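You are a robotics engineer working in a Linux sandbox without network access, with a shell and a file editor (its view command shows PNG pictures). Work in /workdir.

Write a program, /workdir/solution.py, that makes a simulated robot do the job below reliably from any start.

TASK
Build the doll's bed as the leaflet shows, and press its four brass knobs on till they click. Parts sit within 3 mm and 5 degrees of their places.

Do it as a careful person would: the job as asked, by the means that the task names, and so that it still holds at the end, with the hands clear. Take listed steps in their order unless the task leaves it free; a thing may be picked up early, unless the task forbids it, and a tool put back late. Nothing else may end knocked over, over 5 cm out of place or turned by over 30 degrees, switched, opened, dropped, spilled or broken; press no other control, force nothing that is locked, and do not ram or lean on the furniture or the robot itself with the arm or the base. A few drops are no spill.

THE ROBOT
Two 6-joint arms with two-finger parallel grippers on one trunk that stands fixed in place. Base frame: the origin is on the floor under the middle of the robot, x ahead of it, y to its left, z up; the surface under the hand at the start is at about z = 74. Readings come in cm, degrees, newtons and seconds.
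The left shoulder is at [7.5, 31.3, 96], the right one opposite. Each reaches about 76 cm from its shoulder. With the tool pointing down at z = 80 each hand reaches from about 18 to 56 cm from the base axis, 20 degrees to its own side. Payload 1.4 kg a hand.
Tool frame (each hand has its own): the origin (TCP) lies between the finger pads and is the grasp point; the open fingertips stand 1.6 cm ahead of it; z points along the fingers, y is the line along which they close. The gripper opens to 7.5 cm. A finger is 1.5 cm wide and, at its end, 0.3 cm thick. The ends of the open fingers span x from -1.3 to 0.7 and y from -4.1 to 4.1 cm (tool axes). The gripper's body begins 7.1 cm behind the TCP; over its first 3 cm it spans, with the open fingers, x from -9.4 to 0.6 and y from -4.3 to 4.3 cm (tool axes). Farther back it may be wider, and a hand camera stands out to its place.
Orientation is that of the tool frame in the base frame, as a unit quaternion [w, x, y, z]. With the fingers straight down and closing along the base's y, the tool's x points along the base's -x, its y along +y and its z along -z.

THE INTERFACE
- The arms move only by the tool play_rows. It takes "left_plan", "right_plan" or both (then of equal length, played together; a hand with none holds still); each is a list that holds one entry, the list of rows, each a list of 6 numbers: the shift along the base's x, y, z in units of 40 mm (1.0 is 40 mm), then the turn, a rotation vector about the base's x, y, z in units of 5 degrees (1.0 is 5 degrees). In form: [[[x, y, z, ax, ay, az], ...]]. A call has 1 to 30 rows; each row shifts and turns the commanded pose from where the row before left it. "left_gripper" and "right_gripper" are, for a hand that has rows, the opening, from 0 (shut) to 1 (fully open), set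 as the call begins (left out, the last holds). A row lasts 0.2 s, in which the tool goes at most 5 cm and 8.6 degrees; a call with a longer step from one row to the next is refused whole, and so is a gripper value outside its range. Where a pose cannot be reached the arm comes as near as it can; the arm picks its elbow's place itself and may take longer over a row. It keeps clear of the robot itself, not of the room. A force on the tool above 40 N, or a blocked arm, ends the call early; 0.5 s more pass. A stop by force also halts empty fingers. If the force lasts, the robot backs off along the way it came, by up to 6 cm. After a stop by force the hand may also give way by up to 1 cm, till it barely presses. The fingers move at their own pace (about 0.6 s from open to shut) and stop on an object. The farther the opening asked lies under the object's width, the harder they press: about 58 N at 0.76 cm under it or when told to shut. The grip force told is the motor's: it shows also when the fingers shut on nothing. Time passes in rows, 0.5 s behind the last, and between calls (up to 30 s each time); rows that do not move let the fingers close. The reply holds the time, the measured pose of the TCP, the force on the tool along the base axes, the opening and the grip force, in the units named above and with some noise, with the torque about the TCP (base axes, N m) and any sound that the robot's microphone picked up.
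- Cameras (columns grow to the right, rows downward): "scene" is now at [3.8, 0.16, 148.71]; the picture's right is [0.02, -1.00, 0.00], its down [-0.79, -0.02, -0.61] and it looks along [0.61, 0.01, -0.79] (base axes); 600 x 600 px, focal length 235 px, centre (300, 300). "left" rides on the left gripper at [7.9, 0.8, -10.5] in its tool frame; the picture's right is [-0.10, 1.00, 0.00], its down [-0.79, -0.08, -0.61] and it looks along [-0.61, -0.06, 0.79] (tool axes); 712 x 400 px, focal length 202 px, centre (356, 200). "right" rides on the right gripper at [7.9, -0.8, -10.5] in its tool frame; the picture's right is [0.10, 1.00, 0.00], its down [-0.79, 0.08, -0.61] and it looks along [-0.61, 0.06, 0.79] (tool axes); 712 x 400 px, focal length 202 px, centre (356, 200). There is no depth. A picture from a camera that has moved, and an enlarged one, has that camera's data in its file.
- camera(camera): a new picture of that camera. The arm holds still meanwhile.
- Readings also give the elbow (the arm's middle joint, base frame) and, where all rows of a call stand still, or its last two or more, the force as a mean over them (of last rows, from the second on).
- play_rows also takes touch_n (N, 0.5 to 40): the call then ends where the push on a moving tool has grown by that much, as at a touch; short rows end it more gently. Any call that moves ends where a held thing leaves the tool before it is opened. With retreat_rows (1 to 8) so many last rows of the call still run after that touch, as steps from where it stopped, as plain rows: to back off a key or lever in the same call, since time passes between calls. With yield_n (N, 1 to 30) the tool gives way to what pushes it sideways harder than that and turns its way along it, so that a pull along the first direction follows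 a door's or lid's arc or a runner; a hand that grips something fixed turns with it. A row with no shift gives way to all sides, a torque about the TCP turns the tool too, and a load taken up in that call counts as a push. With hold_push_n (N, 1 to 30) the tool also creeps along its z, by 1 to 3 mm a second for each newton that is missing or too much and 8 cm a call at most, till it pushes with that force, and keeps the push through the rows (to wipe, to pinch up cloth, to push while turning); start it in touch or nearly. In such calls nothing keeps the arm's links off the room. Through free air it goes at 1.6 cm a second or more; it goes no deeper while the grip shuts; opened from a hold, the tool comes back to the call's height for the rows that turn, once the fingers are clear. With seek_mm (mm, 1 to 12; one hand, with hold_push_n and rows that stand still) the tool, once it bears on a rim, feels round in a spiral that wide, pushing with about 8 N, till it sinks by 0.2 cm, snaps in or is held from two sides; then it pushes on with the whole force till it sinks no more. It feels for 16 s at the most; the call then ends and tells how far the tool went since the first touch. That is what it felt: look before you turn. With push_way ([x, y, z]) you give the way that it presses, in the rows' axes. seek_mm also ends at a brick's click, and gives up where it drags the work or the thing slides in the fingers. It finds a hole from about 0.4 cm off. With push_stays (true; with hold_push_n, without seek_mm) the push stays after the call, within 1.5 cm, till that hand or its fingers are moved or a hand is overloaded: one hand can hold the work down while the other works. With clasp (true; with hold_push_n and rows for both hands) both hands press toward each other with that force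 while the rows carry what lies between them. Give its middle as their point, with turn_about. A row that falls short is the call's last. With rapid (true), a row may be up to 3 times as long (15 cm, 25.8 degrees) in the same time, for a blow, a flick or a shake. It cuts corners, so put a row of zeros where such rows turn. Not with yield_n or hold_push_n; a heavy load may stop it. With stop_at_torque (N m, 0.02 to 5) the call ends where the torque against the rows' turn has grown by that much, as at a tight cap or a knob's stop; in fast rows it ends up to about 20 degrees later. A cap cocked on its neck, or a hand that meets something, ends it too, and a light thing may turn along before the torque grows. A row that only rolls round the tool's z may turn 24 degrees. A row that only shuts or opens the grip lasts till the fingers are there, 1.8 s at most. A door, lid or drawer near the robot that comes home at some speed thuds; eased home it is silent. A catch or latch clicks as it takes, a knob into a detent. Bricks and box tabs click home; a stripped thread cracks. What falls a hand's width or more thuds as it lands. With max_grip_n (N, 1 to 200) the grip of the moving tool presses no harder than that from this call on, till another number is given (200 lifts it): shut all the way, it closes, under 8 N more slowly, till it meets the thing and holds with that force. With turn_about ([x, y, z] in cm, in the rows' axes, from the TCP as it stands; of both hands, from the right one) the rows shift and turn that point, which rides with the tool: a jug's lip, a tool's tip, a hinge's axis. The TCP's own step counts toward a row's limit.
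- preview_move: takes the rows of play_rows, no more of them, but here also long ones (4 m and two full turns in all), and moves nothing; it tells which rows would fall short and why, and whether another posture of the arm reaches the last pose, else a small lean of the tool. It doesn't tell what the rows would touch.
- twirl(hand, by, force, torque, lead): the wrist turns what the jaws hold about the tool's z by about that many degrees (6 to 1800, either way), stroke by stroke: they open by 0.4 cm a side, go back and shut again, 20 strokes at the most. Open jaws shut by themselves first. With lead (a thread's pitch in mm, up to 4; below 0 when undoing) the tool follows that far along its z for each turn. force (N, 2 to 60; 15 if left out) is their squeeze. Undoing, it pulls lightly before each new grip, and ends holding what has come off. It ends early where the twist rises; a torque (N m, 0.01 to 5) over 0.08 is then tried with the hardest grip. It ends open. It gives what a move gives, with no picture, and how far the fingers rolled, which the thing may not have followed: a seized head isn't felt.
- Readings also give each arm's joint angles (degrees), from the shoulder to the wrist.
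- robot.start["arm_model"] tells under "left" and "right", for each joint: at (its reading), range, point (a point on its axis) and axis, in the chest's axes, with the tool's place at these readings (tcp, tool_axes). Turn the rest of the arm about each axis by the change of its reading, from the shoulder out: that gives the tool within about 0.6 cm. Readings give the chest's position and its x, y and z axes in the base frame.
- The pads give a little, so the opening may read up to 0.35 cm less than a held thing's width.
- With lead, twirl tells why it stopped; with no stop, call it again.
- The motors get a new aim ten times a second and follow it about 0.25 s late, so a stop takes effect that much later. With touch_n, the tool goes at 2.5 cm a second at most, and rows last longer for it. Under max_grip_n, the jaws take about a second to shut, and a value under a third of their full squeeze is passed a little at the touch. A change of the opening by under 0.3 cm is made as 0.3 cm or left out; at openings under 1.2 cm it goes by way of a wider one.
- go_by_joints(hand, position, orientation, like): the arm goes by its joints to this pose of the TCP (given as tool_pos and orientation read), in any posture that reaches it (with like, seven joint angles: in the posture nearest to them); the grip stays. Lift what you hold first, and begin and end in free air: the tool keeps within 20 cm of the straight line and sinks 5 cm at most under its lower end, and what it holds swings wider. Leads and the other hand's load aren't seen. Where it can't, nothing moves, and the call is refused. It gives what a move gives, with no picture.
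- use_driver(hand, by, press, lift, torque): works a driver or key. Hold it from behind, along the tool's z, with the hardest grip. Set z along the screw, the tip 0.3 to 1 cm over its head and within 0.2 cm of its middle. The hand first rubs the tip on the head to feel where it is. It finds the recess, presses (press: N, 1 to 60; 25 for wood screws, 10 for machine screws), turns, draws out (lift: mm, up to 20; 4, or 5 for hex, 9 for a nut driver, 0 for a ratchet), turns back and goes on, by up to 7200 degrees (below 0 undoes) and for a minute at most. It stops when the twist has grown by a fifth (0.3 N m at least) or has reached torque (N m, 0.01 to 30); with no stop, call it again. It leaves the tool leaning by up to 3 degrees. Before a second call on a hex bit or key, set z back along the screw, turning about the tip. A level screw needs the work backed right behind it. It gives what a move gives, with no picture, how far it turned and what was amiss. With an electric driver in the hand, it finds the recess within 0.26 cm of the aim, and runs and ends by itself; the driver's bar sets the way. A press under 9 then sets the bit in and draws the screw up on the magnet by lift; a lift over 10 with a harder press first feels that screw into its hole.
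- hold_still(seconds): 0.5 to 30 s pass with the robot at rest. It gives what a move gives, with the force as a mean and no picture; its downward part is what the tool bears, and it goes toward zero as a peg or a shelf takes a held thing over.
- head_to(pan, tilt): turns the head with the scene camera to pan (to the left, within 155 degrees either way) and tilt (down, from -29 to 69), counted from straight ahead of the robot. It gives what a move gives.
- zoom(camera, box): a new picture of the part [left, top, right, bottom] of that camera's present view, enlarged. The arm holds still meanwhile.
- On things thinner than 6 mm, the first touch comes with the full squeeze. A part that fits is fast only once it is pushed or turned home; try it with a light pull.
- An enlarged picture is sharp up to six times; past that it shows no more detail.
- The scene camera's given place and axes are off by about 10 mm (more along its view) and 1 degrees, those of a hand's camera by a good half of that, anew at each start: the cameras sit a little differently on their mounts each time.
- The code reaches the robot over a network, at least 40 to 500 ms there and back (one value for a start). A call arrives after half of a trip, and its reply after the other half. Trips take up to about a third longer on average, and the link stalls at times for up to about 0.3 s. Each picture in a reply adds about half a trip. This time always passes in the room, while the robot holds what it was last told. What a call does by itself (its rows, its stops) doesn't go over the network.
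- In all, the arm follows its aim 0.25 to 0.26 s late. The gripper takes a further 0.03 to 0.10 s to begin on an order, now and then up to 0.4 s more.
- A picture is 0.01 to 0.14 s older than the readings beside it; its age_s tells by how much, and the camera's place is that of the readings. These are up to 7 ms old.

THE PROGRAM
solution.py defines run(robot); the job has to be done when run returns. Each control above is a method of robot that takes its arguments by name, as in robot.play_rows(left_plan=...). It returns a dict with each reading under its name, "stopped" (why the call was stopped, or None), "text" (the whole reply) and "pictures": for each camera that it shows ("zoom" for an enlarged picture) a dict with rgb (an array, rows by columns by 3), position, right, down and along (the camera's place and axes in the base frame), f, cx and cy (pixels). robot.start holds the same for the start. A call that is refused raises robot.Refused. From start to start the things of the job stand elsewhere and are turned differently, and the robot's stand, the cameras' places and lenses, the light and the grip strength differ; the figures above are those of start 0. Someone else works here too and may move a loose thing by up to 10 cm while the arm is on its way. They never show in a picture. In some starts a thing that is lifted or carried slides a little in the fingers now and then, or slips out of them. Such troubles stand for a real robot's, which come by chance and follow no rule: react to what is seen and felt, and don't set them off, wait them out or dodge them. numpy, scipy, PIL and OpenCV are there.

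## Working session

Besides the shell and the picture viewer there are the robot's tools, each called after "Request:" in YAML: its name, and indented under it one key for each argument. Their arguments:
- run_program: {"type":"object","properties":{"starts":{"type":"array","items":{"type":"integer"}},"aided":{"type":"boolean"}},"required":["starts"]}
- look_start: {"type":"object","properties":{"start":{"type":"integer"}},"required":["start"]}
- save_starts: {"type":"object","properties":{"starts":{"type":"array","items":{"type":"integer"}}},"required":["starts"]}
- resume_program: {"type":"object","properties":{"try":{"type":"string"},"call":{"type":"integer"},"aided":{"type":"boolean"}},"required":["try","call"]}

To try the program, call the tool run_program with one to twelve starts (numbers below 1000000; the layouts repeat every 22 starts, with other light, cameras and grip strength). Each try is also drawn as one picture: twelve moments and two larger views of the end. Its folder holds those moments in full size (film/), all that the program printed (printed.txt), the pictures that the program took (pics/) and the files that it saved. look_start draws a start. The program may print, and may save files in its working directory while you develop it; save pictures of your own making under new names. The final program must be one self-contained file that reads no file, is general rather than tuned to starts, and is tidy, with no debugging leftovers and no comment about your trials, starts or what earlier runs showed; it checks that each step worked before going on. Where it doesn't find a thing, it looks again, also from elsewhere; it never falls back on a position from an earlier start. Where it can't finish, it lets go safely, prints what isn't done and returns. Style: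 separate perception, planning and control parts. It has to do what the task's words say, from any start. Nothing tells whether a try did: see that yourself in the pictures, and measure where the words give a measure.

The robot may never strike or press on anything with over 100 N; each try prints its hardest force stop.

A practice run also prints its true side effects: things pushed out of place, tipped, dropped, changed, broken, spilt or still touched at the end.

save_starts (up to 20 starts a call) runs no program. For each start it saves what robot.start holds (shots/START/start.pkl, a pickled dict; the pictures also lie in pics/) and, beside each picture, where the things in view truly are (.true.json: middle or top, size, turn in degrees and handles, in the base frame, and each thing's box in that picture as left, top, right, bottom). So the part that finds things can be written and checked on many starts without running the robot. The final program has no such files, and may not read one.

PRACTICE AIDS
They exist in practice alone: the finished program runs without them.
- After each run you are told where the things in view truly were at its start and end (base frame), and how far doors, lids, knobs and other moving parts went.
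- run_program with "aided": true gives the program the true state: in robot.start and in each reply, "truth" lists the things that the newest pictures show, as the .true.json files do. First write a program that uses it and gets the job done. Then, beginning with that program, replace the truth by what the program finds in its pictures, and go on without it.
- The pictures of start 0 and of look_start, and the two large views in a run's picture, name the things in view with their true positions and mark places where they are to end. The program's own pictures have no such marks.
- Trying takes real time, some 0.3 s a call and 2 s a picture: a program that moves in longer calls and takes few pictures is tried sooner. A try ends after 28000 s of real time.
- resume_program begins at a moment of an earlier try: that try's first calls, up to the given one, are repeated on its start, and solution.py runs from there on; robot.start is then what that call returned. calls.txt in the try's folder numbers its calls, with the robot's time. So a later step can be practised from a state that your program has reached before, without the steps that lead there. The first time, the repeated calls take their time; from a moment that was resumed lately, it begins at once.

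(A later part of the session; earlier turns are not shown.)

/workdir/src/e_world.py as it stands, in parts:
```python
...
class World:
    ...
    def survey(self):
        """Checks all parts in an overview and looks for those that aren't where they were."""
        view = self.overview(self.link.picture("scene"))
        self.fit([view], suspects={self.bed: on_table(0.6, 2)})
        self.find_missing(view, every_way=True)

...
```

```bash
cd /workdir; cat src/h_drive.py dev/dry.py dev/env.py dev/draw.py dev/truth.py dev/build.sh dev/dryall.sh dev/svy.py; cat /tmp/w.py
```

```text
# ======================================================================================
# Control: driving the soft joints
# ======================================================================================

class Link:
    """The connection to the robot; keeps the newest readings."""

    def __init__(self, robot):
        self.robot, self.readings = robot, robot.start

    def call(self, name, **arguments):
        self.readings = getattr(self.robot, name)(**arguments)
        return self.readings

    def picture(self, camera, box=None):
        if box is None:
            return self.robot.camera(camera=camera)["pictures"][camera]
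        return self.robot.zoom(camera=camera, box=[int(v) for v in box])["pictures"]["zoom"]


class Drive:
    """Moves one arm along joint paths.

    A joint moves only when its aim leads it by more than its friction, so the aim runs ahead by
    that much and is put back on the joint at the end, which keeps it from creeping on.
    """

    FRICTION = np.array([0.4, 1.3, 1.25, 1.6, 1.0, 0.8])
    DROOP = np.array([0, -0.2, -0.15, 0, 0, 0])
    ROW_SHIFT, ROW_TURN = 4.6, 8.0

    def __init__(self, link, side):
        self.link, self.side = link, side
        start = link.robot.start
        self.linkage = Linkage(start["arm_model"][side], start["chest position"])
        self.aim = self.q
        self.lead = {1: self.DROOP + self.FRICTION, -1: self.DROOP - self.FRICTION}

    def reading(self, name):
        return self.link.readings[f"{self.side}_{name}"]

    @property
    def q(self):
        """Joint angles, sharpened by the finer reading of the tool's pose."""
        q = self.linkage.from_reading(self.reading("joint angles"))
        w, x, y, z = self.reading("orientation")
        read = Pose(self.reading("tool_pos"), Rotation.from_quat([x, y, z, w]).as_matrix())
        noise = np.r_[np.full(3, 0.012), np.full(3, 0.0009), np.full(6, 0.04)]
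        rows = np.vstack([self.linkage.jacobian(q), np.eye(6)]) / noise[:, None]
        miss = np.r_[self.linkage.pose(q).twist_to(read), np.zeros(6)] / noise
        return q + np.linalg.lstsq(rows, miss, rcond=None)[0]

    def anchor(self, q):
        """Sets the aim outright, in free air."""
        pose = self.linkage.pose(q)
        x, y, z, w = Rotation.from_matrix(pose.R).as_quat().tolist()
        self.link.call("go_by_joints", hand=self.side, position=pose.p.tolist(), orientation=[w, x, y, z])
        self.aim = np.array(q, float)

    def _rows_needed(self, a, b):
        shift, turn = self.linkage.pose(a).gap_to(self.linkage.pose(b))
        return max(shift / self.ROW_SHIFT, turn / self.ROW_TURN, np.abs(b - a).max() / 12)

    def play(self, aims, opening=None, **options):
        """Plays joint aims as rows; returns the reply."""
        chain = [self.aim]
        for aim in np.clip(aims, self.linkage.low + 0.3, self.linkage.high - 0.3):
            count = max(1, int(np.ceil(self._rows_needed(chain[-1], aim))))
            chain.extend(np.linspace(chain[-1], aim, count + 1)[1:])
        poses = [self.linkage.pose(aim) for aim in chain]
        twists = np.array([a.twist_to(b) for a, b in zip(poses, poses[1:])])
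        rows = np.c_[twists[:, :3] / 4, np.degrees(twists[:, 3:]) / 5]
        if opening is not None:
            options[f"{self.side}_gripper"] = float(np.clip(opening / FULL_OPENING, 0, 1))
        for first in range(0, len(rows), 30):
            part = rows[first:first + 30]
            reply = self.link.call("play_rows", **{f"{self.side}_plan": [part.tolist()]}, **options)
            self.aim = chain[first + len(part)]
            if reply["stopped"]:
                break
        return reply

    def follow(self, path, opening=None, wait=0, pace=0.8, hold=3):
        """Goes through joint waypoints, after `wait` rows at rest."""
        here, lead = self.q, self.centre
        aims, ways = [here + lead] * wait, np.zeros(6)
        for q in path:
            ways = np.where(np.abs(q - here) > 0.03, np.sign(q - here), ways)
            lead = np.select([ways > 0, ways < 0], [self.lead[1], self.lead[-1]], self.centre)
            count = max(1, int(np.ceil(self._rows_needed(here, q) / pace)))
            aims.extend(np.linspace(here, q, count + 1)[1:] + lead)
            here = q
        return self.play(aims + [here + lead] * (hold - 1) + [here + self.centre], opening)

    @property
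    def centre(self):
        return (self.lead[1] + self.lead[-1]) / 2
import sys; sys.path.insert(0,'/workdir/dev')
from svy import *
class FD:
    def __init__(s,side,st): s.side=side; s.linkage=Linkage(st['arm_model'][side],st['chest position']); s.q=np.array([5*np.sign(s.linkage.base[1]),-35,85,75,0,0.])
    def reading(s,n): return 7.5
class FL:
    def __init__(s,st): s.readings=st
def true_world(s):
    st=pickle.load(open(f'/workdir/shots/{s}/start.pkl','rb')); W=World(FL(st),[FD(h,st) for h in('left','right')])
    T=truth_list(s,survey(s)) if s in SURV else truth_all(s); rng=np.random.default_rng(s)
    for t in T:
        k=KIND.get(t['name']); c=t['centre']
        if k is None: continue
        if k=='board': W.board.local=flat_pose(c[0],c[1],74.9,0); continue
        yaw=t['yaw']+(0 if k in('rail','slat') else 90)
        if k=='knob': R=rot(EZ,t['yaw'])@rot(EX,162 if t['tilt']>120 else 90)
        else: R=rot(EZ,yaw)@rot(EX,90 if t['tilt']>60 else 0)
        p=Part(k,resting(k,R,c[0],c[1],t['foot_top_z'][0] if k!='knob' else c[2]-(1.1 if t['tilt']<120 else 1.4)))
        if k=='tall end': p.local=flat_pose(*p.pose.p,0)
        if k=='holder': W.holder=p
        else: W.parts.append(p)
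    return W
def do(P,c,log,tag):
    W=P.world; a=c.arm
    for o in W.arms:
        if o is not a: o.drive.q=rest_joints(o)
    W.update()
    q=a.calibration.solve(c.pick.p+EZ*P.LIFT,c.pick.R); r1=P.route(a,q,c.grasp.width+1.5); a.drive.q=q; W.update()
    c.part.place(Pose(c.part.pose.p+EZ*P.LIFT,c.part.pose.R)); c.part.parent=a.tool; c.part.local=c.grasp.local.inv
    t=c.release@c.grasp.local; q=a.calibration.solve(t.p+EZ*(HOVER[c.part.kind] if c.settled is None else P.LIFT),t.R); r2=P.route(a,q,c.grasp.width,c.part); a.drive.q=q; W.update()
    c.part.place(c.settled or c.release)
    ln=np.degrees(np.arccos(-t.R[2,2])); lp=np.degrees(np.arccos(-c.pick.R[2,2]))
    log.append(f"{tag}{a.side[0].upper()}{c.cost:.0f}"+'~'*c.grasp.rough+(f'<{lp:.0f}/{ln:.0f}>' if VERB else '')+('' if r1 else '!R1')+('' if r2 else '!R2'))
def desc(L): return str([(p.middle[:2].round().astype(int).tolist(),round(p.pose.yaw),round(p.pose.tilt)) for p in L])
def dry(s):
    W=true_world(s); P=Planner(W); t0=time.time(); P.choose_site(); log=[f'{s} b{W.board.pose.p[:2].round()} n{len(W.parts)} y{P.slots[0].pose.p[1]-13.5:.0f} {time.time()-t0:.0f}s']; n=0
    for rounds in range(12):
        way=[p for p in W.loose() if P.in_the_way(p)]
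        if not way: break
        c=next(filter(None,(P.next_carry([p],[sl for sl in P.slots if sl.kind==p.kind][-1],True) for p in way)),None)
        if not c: log.append('CANTCLEAR '+way[0].kind+desc(way)); break
        do(P,c,log,'c'+c.part.family[0]); n+=1
    for sl in P.slots:
        for k in range(4):
            L=W.loose(sl.kind)
            if not L: break
            c=P.next_carry(L,sl)
            if not c: log.append('FAIL '+sl.name+desc(L)); break
            do(P,c,log,c.part.family[0] if c.settled is None else '_'); n+=1
            if c.settled is None:
                c.part.local=sl.pose; c.part.built=True; sl.part=c.part
                if sl.kind=='knob': pr=P.press(c.part); log[-1]+=f'/{pr.cost:.0f}' if pr else 'NOPRESS'
                break
        else: log.append('LOOP '+sl.name+desc(L))
    print(' '.join(log),f'= {n} {time.time()-t0:.0f}s'); return W,P
VERB=0
if __name__=='__main__':
    for s in ([int(a) for a in sys.argv[1:]] or range(20)): dry(s)
import os; os.environ['OMP_NUM_THREADS']=os.environ['OPENBLAS_NUM_THREADS']='1'
from util import *
globals().update({k:v for k,v in load_src().items() if k!='__name__'})
exec(open('/workdir/dev/draw.py').read()); exec(open('/workdir/dev/truth.py').read())
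def cam_pose(p):
    u,_,vt=np.linalg.svd(np.c_[p['right'],p['down'],p['along']]); return Pose(p['position'],u@vt)
def overlay(view,bodies,screens=(),spacing=4,scale=1,col=(0,255,255)):
    im=cv2.resize(view.rgb,None,fx=scale,fy=scale,interpolation=cv2.INTER_CUBIC) if scale!=1 else view.rgb.copy()
    for b in bodies:
        o=Outline(view,b,list(bodies)+[s for s in screens if s not in bodies],spacing)
        if len(o.points)==0: continue
        for u in (o.image()[0]+.5)*scale-.5:
            im[int(np.clip(round(u[1]),0,im.shape[0]-1)),int(np.clip(round(u[0]),0,im.shape[1]-1))]=col
    return im
def sheet(ims,cols,path,rot=True):
    from PIL import Image
    ims=[i[::-1,::-1] if rot and i.shape[0]*712==i.shape[1]*400 else i for i in ims]
    h=max(i.shape[0] for i in ims);w=max(i.shape[1] for i in ims)
    W=np.zeros((h*((len(ims)+cols-1)//cols),w*cols,3),np.uint8)
    for k,i in enumerate(ims): W[k//cols*h:k//cols*h+i.shape[0],k%cols*w:k%cols*w+i.shape[1]]=i
    Image.fromarray(W).save(path)
def rectify(view,pose,axis,level,r0,r1,ppc=100,grid=.5):
    a=np.arange(r0[0],r0[1],1/ppc); b=np.arange(r1[1],r1[0],-1/ppc); A,Bq=np.meshgrid(a,b)
    P=np.insert(np.stack([A,Bq],-1),axis,level,axis=-1)
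    px=view.project(pose(P))[0].astype(np.float32)
    im=cv2.remap(view.rgb,px,None,cv2.INTER_CUBIC); im=(255*(im/255.)**.7).astype(np.uint8); ov=im.copy()
    for x in np.arange(np.ceil(r0[0]/grid)*grid,r0[1],grid):
        u=int(round((x-r0[0])*ppc)); cv2.line(ov,(u,0),(u,len(b)),(0,255,255),1); cv2.putText(im,'%g'%round(x,2),(u+2,10),0,.35,(255,255,255))
    for y in np.arange(np.ceil(r1[0]/grid)*grid,r1[1],grid):
        u=int(round((r1[1]-y)*ppc)); cv2.line(ov,(0,u),(len(a),u),(0,255,255),1); cv2.putText(im,'%g'%round(y,2),(0,u-2),0,.35,(255,255,255))
    return cv2.addWeighted(im,.65,ov,.35,0)
KIND={'tall bed end':'tall end','short bed end':'short end','side rail':'rail','bed slat':'slat','green felt board':'board','tall heart panel':'tall panel','short heart panel':'short panel','panel holder':'holder','bed knob':'knob'}
def truth_all(s):
    th={}
    for c in ['scene','left','right']:
        for t in json.load(open(f'/workdir/shots/{s%22}/pics/000_{c}.true.json'))['things']: th[(t['name'],tuple(t['centre']))]=t
    th=list(th.values()); tp=[t for t in th if t['name']=='tall heart panel'][0]['centre']; bx,by=tp[0]+.5,tp[1]+36
    th=[t for t in th if t['name'] not in('tall bed end','green felt board','panel holder')]
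    th+=[dict(name='tall bed end',centre=[bx+7,by+13.5,83.5],yaw=-90,tilt=0,foot_top_z=[74.9,92.2]),dict(name='green felt board',centre=[bx,by,74.4],yaw=-90,tilt=0,foot_top_z=[74.9,74.9]),dict(name='panel holder',centre=[bx-.5,by-33.5,76.3],yaw=-90,tilt=0,foot_top_z=[74.9,77.7])]
    return th
def true_bodies(s):
    B=[]
    for t in truth_all(s):
        if t['name']!='bed knob' and t['tilt']==0:
            k=KIND[t['name']]
            f=Frame(flat_pose(*t['centre'][:2],t['foot_top_z'][0],t['yaw']+(0 if k in('rail','slat') else 90)),None,SOLIDS[k]); f.name=k; B.append(f)
    return B
#!/bin/bash
# usage: build.sh [extra.py ...]  -> solution.py
cd /workdir; cat src/*.py "$@" > solution.py; python -c "import ast;ast.parse(open('solution.py').read())"; wc -l solution.py
cd /workdir; (python dev/dry.py 0 1 2 3 4 5 6 7 8 9 > /tmp/o1 2>&1 &  python dev/dry.py 10 11 12 13 14 15 16 17 18 19 > /tmp/o2 2>&1; wait); cat /tmp/o1 /tmp/o2
from surv import *
def setup(s):
    O=survey(s); cam=Frame(camera_pose(O['pics'][0])); V=[View(O['pics'][0],cam),mosaic(O['pics'],cam)]
    T=truth_list(s,O); b=[t for t in T if t['name']=='green felt board'][0]['centre']
    B=Frame(flat_pose(b[0],b[1],74.9,0),None,SOLIDS['board'])
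    f=Fit(V[:1],[B],{cam:freedom(1.2,1.)}); f.search(); f.refine((4,3)); f=Fit(V[1:],[B],{cam:freedom(.4,.3)}); f.refine((10,6,3))
    return O,V,B,T
import sys; sys.path.insert(0,'/workdir/dev')
from svy import *
class FD:
    def __init__(s,side,st): s.side=side; s.linkage=Linkage(st['arm_model'][side],st['chest position']); s.q=s.linkage.from_reading(st[side+'_joint angles'])
    def reading(s,n): return 7.5
class FL:
    def __init__(s,O): s.readings=O['start']; s.P=list(O['pics'])
    def picture(s,n,b=None): return s.P.pop(0)
def world(s):
    O=survey(s); D=[FD(h,O['start']) for h in('left','right')]; W=World(FL(O),D)
    for a,d in zip(W.arms,D):
        a.fit_camera([W.start_pictures[a.side]]+[h['pic'] for h in O['hand'] if h['side']==a.side][:1]); d.q=d.linkage.from_reading(O['last'][a.side+'_joint angles'])
    ok=W.first_survey(); return O,W,ok
if __name__=='__main__':
  for s in ([int(a) for a in sys.argv[1:]] or SURV):
    t0=time.time(); O,W,ok=world(s); out=f'{s} {ok} n={len(W.parts)} {time.time()-t0:.1f}s'
    for h in O['hand']:
        a=W.arms[h['side']=='right']; rest=a.drive.q; a.drive.q=h['q']; a.update(); p0=a.tool.pose; d=a.calibration.doubt(a.q); t0=time.time()
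        v=View(h['pic'],a.camera); f=W.fit([v],a); g=p0.gap_to(a.tool.pose); W.find_missing(v)
        out+=f' | q{f.quality():.2f} d{norm(d[:3]):.1f} e{g[0]:.1f},{g[1]:.1f} n{len(W.parts)} {time.time()-t0:.1f}s'; a.drive.q=rest
    print(out)
```

View /workdir/start0/pics/000_scene.png

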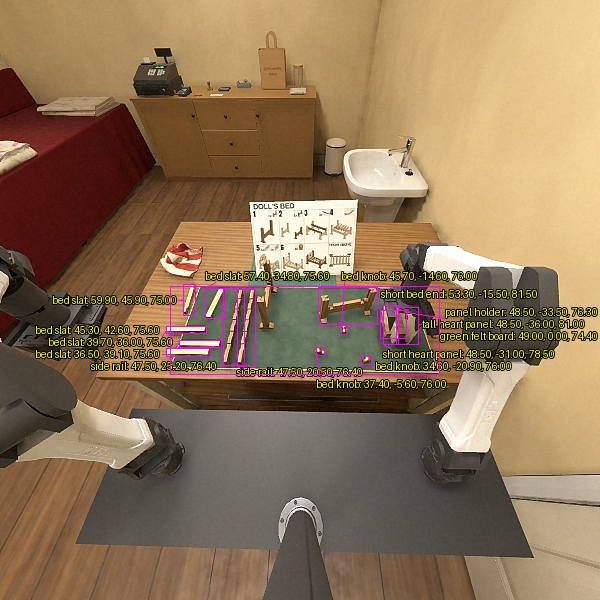

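```bash
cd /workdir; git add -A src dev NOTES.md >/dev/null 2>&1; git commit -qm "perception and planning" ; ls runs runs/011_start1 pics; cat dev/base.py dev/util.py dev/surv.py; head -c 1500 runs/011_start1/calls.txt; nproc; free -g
```

```text
pics:

runs:
002_start0
003_start17
004_start0
005_start0
006_start0
007_start1
007_start12
007_start17
007_start18
008_start1
008_start17
009_start0
009_start1
009_start2
009_start3
009_start4
009_start5
009_start6
009_start7
009_start8
009_start9
010_start0
011_start1
011_start10
011_start12
011_start14
011_start17
011_start2
011_start3
011_start4
011_start5
011_start6
011_start7
011_start8

runs/011_start1:
calls.txt
film
film.png
pics
printed.txt
solution.py
survey.pkl
np.set_printoptions(precision=2,suppress=True,linewidth=200)
def toolR(yaw,tilt=0,side=0):
    """yaw: heading of -x_tool; tilt: lean of fingers toward the heading"""
    return rot((0,0,1),yaw)@rot((0,1,0),-tilt)@rot((1,0,0),side)@np.diag([-1.,1,-1])
class Bot:
    def __init__(s,robot):
        s.r=robot; s.last=robot.start; s.cmd={}
        for h in('left','right'): s.cmd[h]=s.pose(h)
    def pose(s,h): return np.array(s.last[h+'_tool_pos']),q2R(s.last[h+'_orientation'])
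    def go(s,h,p=None,R=None,grip=None,step=4.,astep=8.,tail=0,v=True,**kw):
        p0,R0=s.cmd[h]
        p=p0 if p is None else np.array(p,float); R=R0 if R is None else R
        w=np.degrees(logr(R@R0.T)); d=p-p0
        n=max(1,int(np.ceil(max(np.linalg.norm(d)/step,np.linalg.norm(w)/astep))))
        rows=[[*map(float,d/n/4),*map(float,w/n/5)]]*n+[[0.]*6]*tail
        while rows:
            a={h+'_plan':[rows[:30]]}; rows=rows[30:]
            if grip is not None:a[h+'_gripper']=grip
            s.last=s.r.play_rows(**a,**kw)
        s.cmd[h]=(p,R)
        pm,Rm=s.pose(h)
        if v: print(h,'t',s.last['time'],'cmd',p,'err',pm-p,np.degrees(logr(Rm@R.T)),'F',s.last[h+'_contact_force'],'w',s.last[h+'_width'],s.last[h+'_grip_force'],s.last['stopped'],list(s.last.get('pictures',{})))
        return s.last
    def jgo(s,h,p,R,v=True):
        x,y,z,w=Rot.from_matrix(R).as_quat()
        s.last=s.r.go_by_joints(hand=h,position=[float(a) for a in p],orientation=[float(w),float(x),float(y),float(z)])
        p=np.array(p,float); s.cmd[h]=(p,R)
        pm,Rm=s.pose(h)
        if v: print('J',h,'t',s.last['time'],'cmd',p,'err',pm-p,np.degrees(logr(Rm@R.T)),'F',s.last[h+'_contact_force'],s.last['stopped'])
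        return s.last
    def snap(s,cam):
        r=s.r.camera(camera=cam); s.pic=r['pictures'][cam]; s.truth=r.get('truth'); return s.pic
    def zat(s,cam,P,z=4):
        p=s.pic; d=np.array(P)-p['position']; H,W=p['rgb'].shape[:2]
        u=p['cx']+p['f']*(d@p['right'])/(d@p['along']); v=p['cy']+p['f']*(d@p['down'])/(d@p['along'])
        w,h=W/z/2,H/z/2; u=np.clip(u,w,W-w); v=np.clip(v,h,H-h)
        return s.r.zoom(camera=cam,box=[int(u-w),int(v-h),int(u+w),int(v+h)])['pictures']['zoom']
import sys,glob,json,pickle,os,time
import numpy as np
np.set_printoptions(precision=2,suppress=True,linewidth=200)
from PIL import Image
def load_src(names=None):
    g={'__name__':'sol'}
    for f in sorted(glob.glob('/workdir/src/*.py')):
        if names is None or os.path.basename(f)[0] in names: exec(compile(open(f).read(),f,'exec'),g)
    return g
def load_pic(path):
    path=path[:-4] if path.endswith('.png') else path
    d=json.load(open(path+'.json')); d['rgb']=np.array(Image.open(path+'.png').convert('RGB')); return d
from env import *
SURV=[0,1,2,3,4,5,6,7,8,10,12,14,17]
def survey(s): return pickle.load(open(glob.glob(f'/workdir/runs/01[01]_start{s}/survey.pkl')[0],'rb'))
def truth_list(s,O):
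    T=O['truth']['things'] if isinstance(O['truth'],dict) else O['truth']; T=list(T)
    for t in truth_all(s):
        if not any(u['name']==t['name'] and np.linalg.norm(np.subtract(u['centre'],t['centre']))<1.5 for u in T): T.append(t)
    return [t for t in T if t['name'] in KIND]
1 0.9 s go_by_joints
2 3.9 s play_rows
3 4.8 s go_by_joints
4 7.9 s play_rows
5 8.0 s camera
6 8.4 s zoom
7 8.6 s zoom
8 8.8 s zoom
9 9.0 s zoom
10 12.3 s play_rows
11 12.4 s camera
12 14.7 s play_rows
13 14.8 s camera
14 16.1 s play_rows
15 17.6 s play_rows
16 18.8 s play_rows
17 20.2 s play_rows
18 21.5 s play_rows
19 23.1 s play_rows
20 24.4 s play_rows
21 25.8 s play_rows
22 27.4 s play_rows
23 30.7 s play_rows
24 33.9 s play_rows
25 34.0 s camera
26 36.7 s play_rows
27 36.8 s camera
28 38.1 s play_rows
29 39.6 s play_rows
30 40.8 s play_rows
31 42.3 s play_rows
32 43.5 s play_rows
33 44.9 s play_rows
34 46.2 s play_rows
35 47.6 s play_rows
36 49.2 s play_rows
37 52.5 s play_rows
2
               total        used        free      shared  buff/cache   available
Mem:               3           0           3           0           0           3
Swap:              0           0           0bash: git: command not found
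```

```bash
cd /workdir; tail -75 runs/011_start1/solution.py; cat runs/011_start1/printed.txt | head -40; python - <<'E'
import pickle
O=pickle.load(open('/workdir/runs/011_start1/survey.pkl','rb'))
print(O.keys()); print(O['last']['text']); print(O['last'].keys())
print(O['moves'][0])
E
```

```text
        self.link.call("go_by_joints", hand=self.side, position=pose.p.tolist(), orientation=[w, x, y, z])
        self.aim = np.array(q, float)

    def _rows_needed(self, a, b):
        shift, turn = self.linkage.pose(a).gap_to(self.linkage.pose(b))
        return max(shift / self.ROW_SHIFT, turn / self.ROW_TURN, np.abs(b - a).max() / 12)

    def play(self, aims, opening=None, **options):
        """Plays joint aims as rows; returns the reply."""
        chain = [self.aim]
        for aim in np.clip(aims, self.linkage.low + 0.3, self.linkage.high - 0.3):
            count = max(1, int(np.ceil(self._rows_needed(chain[-1], aim))))
            chain.extend(np.linspace(chain[-1], aim, count + 1)[1:])
        poses = [self.linkage.pose(aim) for aim in chain]
        twists = np.array([a.twist_to(b) for a, b in zip(poses, poses[1:])])
        rows = np.c_[twists[:, :3] / 4, np.degrees(twists[:, 3:]) / 5]
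        if opening is not None:
            options[f"{self.side}_gripper"] = float(np.clip(opening / FULL_OPENING, 0, 1))
        for first in range(0, len(rows), 30):
            part = rows[first:first + 30]
            reply = self.link.call("play_rows", **{f"{self.side}_plan": [part.tolist()]}, **options)
            self.aim = chain[first + len(part)]
            if reply["stopped"]:
                break
        return reply

    def follow(self, path, opening=None, wait=0, pace=0.8, hold=3):
        """Goes through joint waypoints, after `wait` rows at rest."""
        here, lead = self.q, self.centre
        aims, ways = [here + lead] * wait, np.zeros(6)
        for q in path:
            ways = np.where(np.abs(q - here) > 0.03, np.sign(q - here), ways)
            lead = np.select([ways > 0, ways < 0], [self.lead[1], self.lead[-1]], self.centre)
            count = max(1, int(np.ceil(self._rows_needed(here, q) / pace)))
            aims.extend(np.linspace(here, q, count + 1)[1:] + lead)
            here = q
        return self.play(aims + [here + lead] * (hold - 1) + [here + self.centre], opening)

    @property
    def centre(self):
        return (self.lead[1] + self.lead[-1]) / 2

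import pickle,time,traceback
def run(robot):
    out=dict(start=dict(robot.start),pics=[],hand=[],moves=[])
    try: exp(robot,out)
    except Exception: print(traceback.format_exc()[-300:])
    pickle.dump(out,open('survey.pkl','wb'))
def exp(robot,out):
    t0=time.time(); link=Link(robot); D={h:Drive(link,h) for h in('left','right')}
    def mv(d,path,tag,**kw):
        q0=d.q; r=d.follow(path,**kw)
        out['moves'].append(dict(side=d.side,tag=tag,q0=q0,goal=path[-1],q=d.q,aim=d.aim,F=d.reading('contact_force'),T=d.reading('wrist_torque'),t=r['time'],kw=kw,short='reach' in r['text'],stopped=r['stopped']))
    for h,d in D.items():
        q=d.q; d.anchor(q-(0,8,0,0,0,0)); mv(d,[np.array([5*np.sign(d.linkage.base[1]),-35,85,75,0,0])],'rest')
    out['last']={k:v for k,v in link.readings.items() if k!='pictures'}
    r=robot.camera(camera='scene'); p=r['pictures']['scene']; out['pics'].append(p); out['truth']=r.get('truth')
    v=View(p,Frame(camera_pose(p))); B=guess_board(v,74.9)
    for y0,y1 in((-56,-14),(-20,22),(16,62)):
        px=v.project(B(box(-25,23,y0,y1,-1,5)))[0]; c=(px.min(0)+px.max(0))/2; s=np.ptp(px,axis=0).max()/2; c=np.clip(c,s,600-s)
        out['pics'].append(link.picture('scene',[*(c-s),*(c+s)]))
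    out['odd']=link.picture('scene',[200,250,400,350])
    rng=np.random.default_rng(int(abs(p['position'][0])*1e4))
    for h,d in D.items():
        sg=np.sign(d.linkage.base[1])
        for (x,y,z,yaw) in((40,sg*10,100,-sg*30),(42,B.p[1]+sg*28,95,0)):
            q=d.linkage.solve(np.array([x,y,z]),rot(EZ,yaw)@rot(EY,170))
            if d.linkage.room(q)<3: q=d.linkage.solve(np.array([40,sg*35,97]),rot(EY,165))
            mv(d,[q],'far'); out['hand'].append(dict(side=h,q=d.q,pic=link.picture(h)))
        for k in range(8):
            dq=rng.choice([-1,1],6)*np.exp(rng.uniform(np.log(.08),np.log(2.5),6))*(rng.random(6)<.65); dq[1]=-abs(dq[1]) if d.q[1]>q[1]+1 else dq[1]
            mv(d,[d.q+dq],'nudge',hold=2+k%2)
        d.play([d.q+d.centre+rng.uniform(-.8,.8,6)*Drive.FRICTION]*5); out['moves'].append(dict(side=h,tag='hold',q=d.q,aim=d.aim,F=d.reading('contact_force'),T=d.reading('wrist_torque')))
        mv(d,[np.array([5*sg,-35,85,75,0,0])],'rest')
    print(round(time.time()-t0),link.readings['time'])
165 52.5
dict_keys(['start', 'pics', 'hand', 'moves', 'last', 'truth', 'odd'])
time: 7.9
left_tool_pos: [24.5, 31.59, 121.03]
left_orientation: [0.469, -0.038, 0.882, 0.021]
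left_contact_force: [-0.3, 0.0, -0.4]
left_wrist_torque: [-0.05, 0.0, 0.02]
left_width: 7.5
left_grip_force: 0.1
left_joint angles: [-4.8, -35.6, 0.0, 84.4, 75.2, 90.1, 0.0]
left_elbow: [-7.31, 28.88, 117.49]
right_tool_pos: [24.53, -31.53, 120.93]
right_orientation: [0.471, 0.034, 0.881, -0.017]
right_contact_force: [-1.1, -5.1, -1.3]
right_wrist_torque: [0.01, 0.04, 0.21]
right_width: 7.5
right_grip_force: 0.1
right_joint angles: [-5.6, -35.9, 0.0, 85.0, 74.8, 88.8, -0.6]
right_elbow: [-7.4, -28.69, 117.4]
right joints allow a turn about the tool's z of: [140.0, -140.0]
chest position: [0.01, 0.01, 96.0]
chest axes: [[1.0, 0.0, 0.0], [0.0, 1.0, 0.0], [0.0, 0.0, 1.0]]
head pan, tilt: [3.0, 48.5]
dict_keys(['stopped', 'text', 'time', 'left_tool_pos', 'left_orientation', 'left_contact_force', 'left_wrist_torque', 'left_width', 'left_grip_force', 'left_joint angles', 'left_elbow', 'right_tool_pos', 'right_orientation', 'right_contact_force', 'right_wrist_torque', 'right_width', 'right_grip_force', 'right_joint angles', 'right_elbow', "right joints allow a turn about the tool's z of", 'chest position', 'chest axes', 'head pan, tilt', 'truth'])
{'side': 'left', 'tag': 'rest', 'q0': array([31.97847085, -1.20528856, 87.99220536, 86.0169162 , -0.69864673,
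       31.20626227]), 'goal': array([  5., -35.,  85.,  75.,   0.,   0.]), 'q': array([ 4.80581487e+00, -3.57869898e+01,  8.44036199e+01,  7.51691512e+01,
       -9.47068385e-02,  9.61899277e-03]), 'aim': array([  5.  , -35.2 ,  84.85,  75.  ,   0.  ,   0.  ]), 'F': [-1.3, -1.0, -0.1], 'T': [-0.02, -0.03, -0.01], 't': 3.9, 'kw': {}, 'short': False, 'stopped': None}
```

```bash
cd /workdir; ls runs/011_start1/pics runs/002_start0/pics runs/002_start0/film; for r in runs/00[2-6]*; do echo $r; ls $r/pics | wc -l; tail -c 400 $r/printed.txt; echo; done; cat runs/011_start1/pics/*5*.json | head -c 600; df -h /workdir | tail -1
```

```text
runs/002_start0/film:
00_0s.png
01_0s.png
02_0s.png
03_0s.png
04_0s.png
05_0s.png
06_1s.png
07_1s.png
08_1s.png
09_1s.png
10_1s.png
11_1s.png

runs/002_start0/pics:
000_left.json
000_left.png
000_right.json
000_right.png
000_scene.json
000_scene.png
001_zoom.json
001_zoom.png
002_zoom.json
002_zoom.png
003_zoom.json
003_zoom.png
004_zoom.json
004_zoom.png
005_zoom.json
005_zoom.png
006_zoom.json
006_zoom.png
007_zoom.json
007_zoom.png
008_zoom.json
008_zoom.png

runs/011_start1/pics:
000_left.json
000_left.png
000_right.json
000_right.png
000_scene.json
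000_scene.png
006_scene.json
006_scene.png
007_zoom.json
007_zoom.png
008_zoom.json
008_zoom.png
009_zoom.json
009_zoom.png
010_zoom.json
010_zoom.png
012_left.json
012_left.png
015_left.json
015_left.png
030_right.json
030_right.png
032_right.json
032_right.png
runs/002_start0
22
), 'f': 1083.3, 'cx': 276.9, 'cy': 230.8, 'age_s': 0.049}
4.62 times; it has an f, cx and cy of its own
(600, 600, 3) {'position': array([  3.8 ,   0.16, 148.71]), 'right': array([ 0.0193, -0.9998,  0.    ]), 'down': array([-0.7912, -0.0153, -0.6113]), 'along': array([ 0.6112,  0.0118, -0.7914]), 'f': 1173.6, 'cx': -100.0, 'cy': 150.0, 'age_s': 0.042}
5.00 times; it has an f, cx and cy of its own

runs/003_start17
6

runs/004_start0
18
26.6, 0.0, 93.8, 58.8, 91.0, -1.0]
right_elbow: [19.8, -30.0, 119.6]
left joints allow a turn about the tool's z of: [130.0, -110.0]
chest position: [-0.01, -0.01, 96.02]
chest axes: [[1.0, 0.0, 0.0], [0.0, 1.0, 0.0], [0.0, 0.0, 1.0]]
head pan, tilt: [1.1, 52.3]
[{'name': 'tall bed end', 'centre': [56.0, 13.5, 83.5], 'size': [5.2, 19.2, 17.3], 'yaw': -90.0, 'tilt': 0, 'foot_top_z': [74.9, 92.2]}]

runs/005_start0
18
26.6, 0.0, 93.8, 58.8, 91.0, -1.0]
right_elbow: [19.8, -30.0, 119.6]
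left joints allow a turn about the tool's z of: [140.0, -100.0]
chest position: [-0.01, -0.01, 96.02]
chest axes: [[1.0, 0.0, 0.0], [0.0, 1.0, 0.0], [0.0, 0.0, 1.0]]
head pan, tilt: [1.1, 52.3]
[{'name': 'tall bed end', 'centre': [55.2, 13.1, 86.6], 'size': [5.2, 19.2, 17.3], 'yaw': -90.0, 'tilt': 2, 'foot_top_z': [77.6, 95.5]}]

runs/006_start0
58
1.13  3.98 -1.59] F [7.4, -6.0, 1.4] w 2.17 58.1 None []
left t 33.5 cmd [36.5  9.  89.3] err [-0.11  0.26  0.8 ] [ 0.67  0.64 -0.72] F [6.2, -4.6, 8.5] w 2.17 58.1 None []
left t 35.3 cmd [36.5  9.  89.3] err [-0.02  0.2   0.4 ] [ 0.43  0.18 -0.64] F [2.7, -2.3, 2.8] w 7.51 0.1 None []
left t 36.5 cmd [35.  9. 99.] err [ 0.81 -0.38 -1.13] [-0.48 -0.63 -0.76] F [0.6, 1.7, -3.7] w 7.51 0.0 None []

{"position": [32.52, 22.44, 103.64], "right": [0.0978, 0.9949, 0.0211], "down": [0.6739, -0.0819, 0.7343], "along": [0.7323, -0.0575, -0.6785], "f": 201.5, "cx": 356.0, "cy": 200.0, "age_s": 0.037}/dev/vda        252G  2.1G   80G   3% /tail: cannot open 'runs/003_start17/printed.txt' for reading: No such file or directory
```

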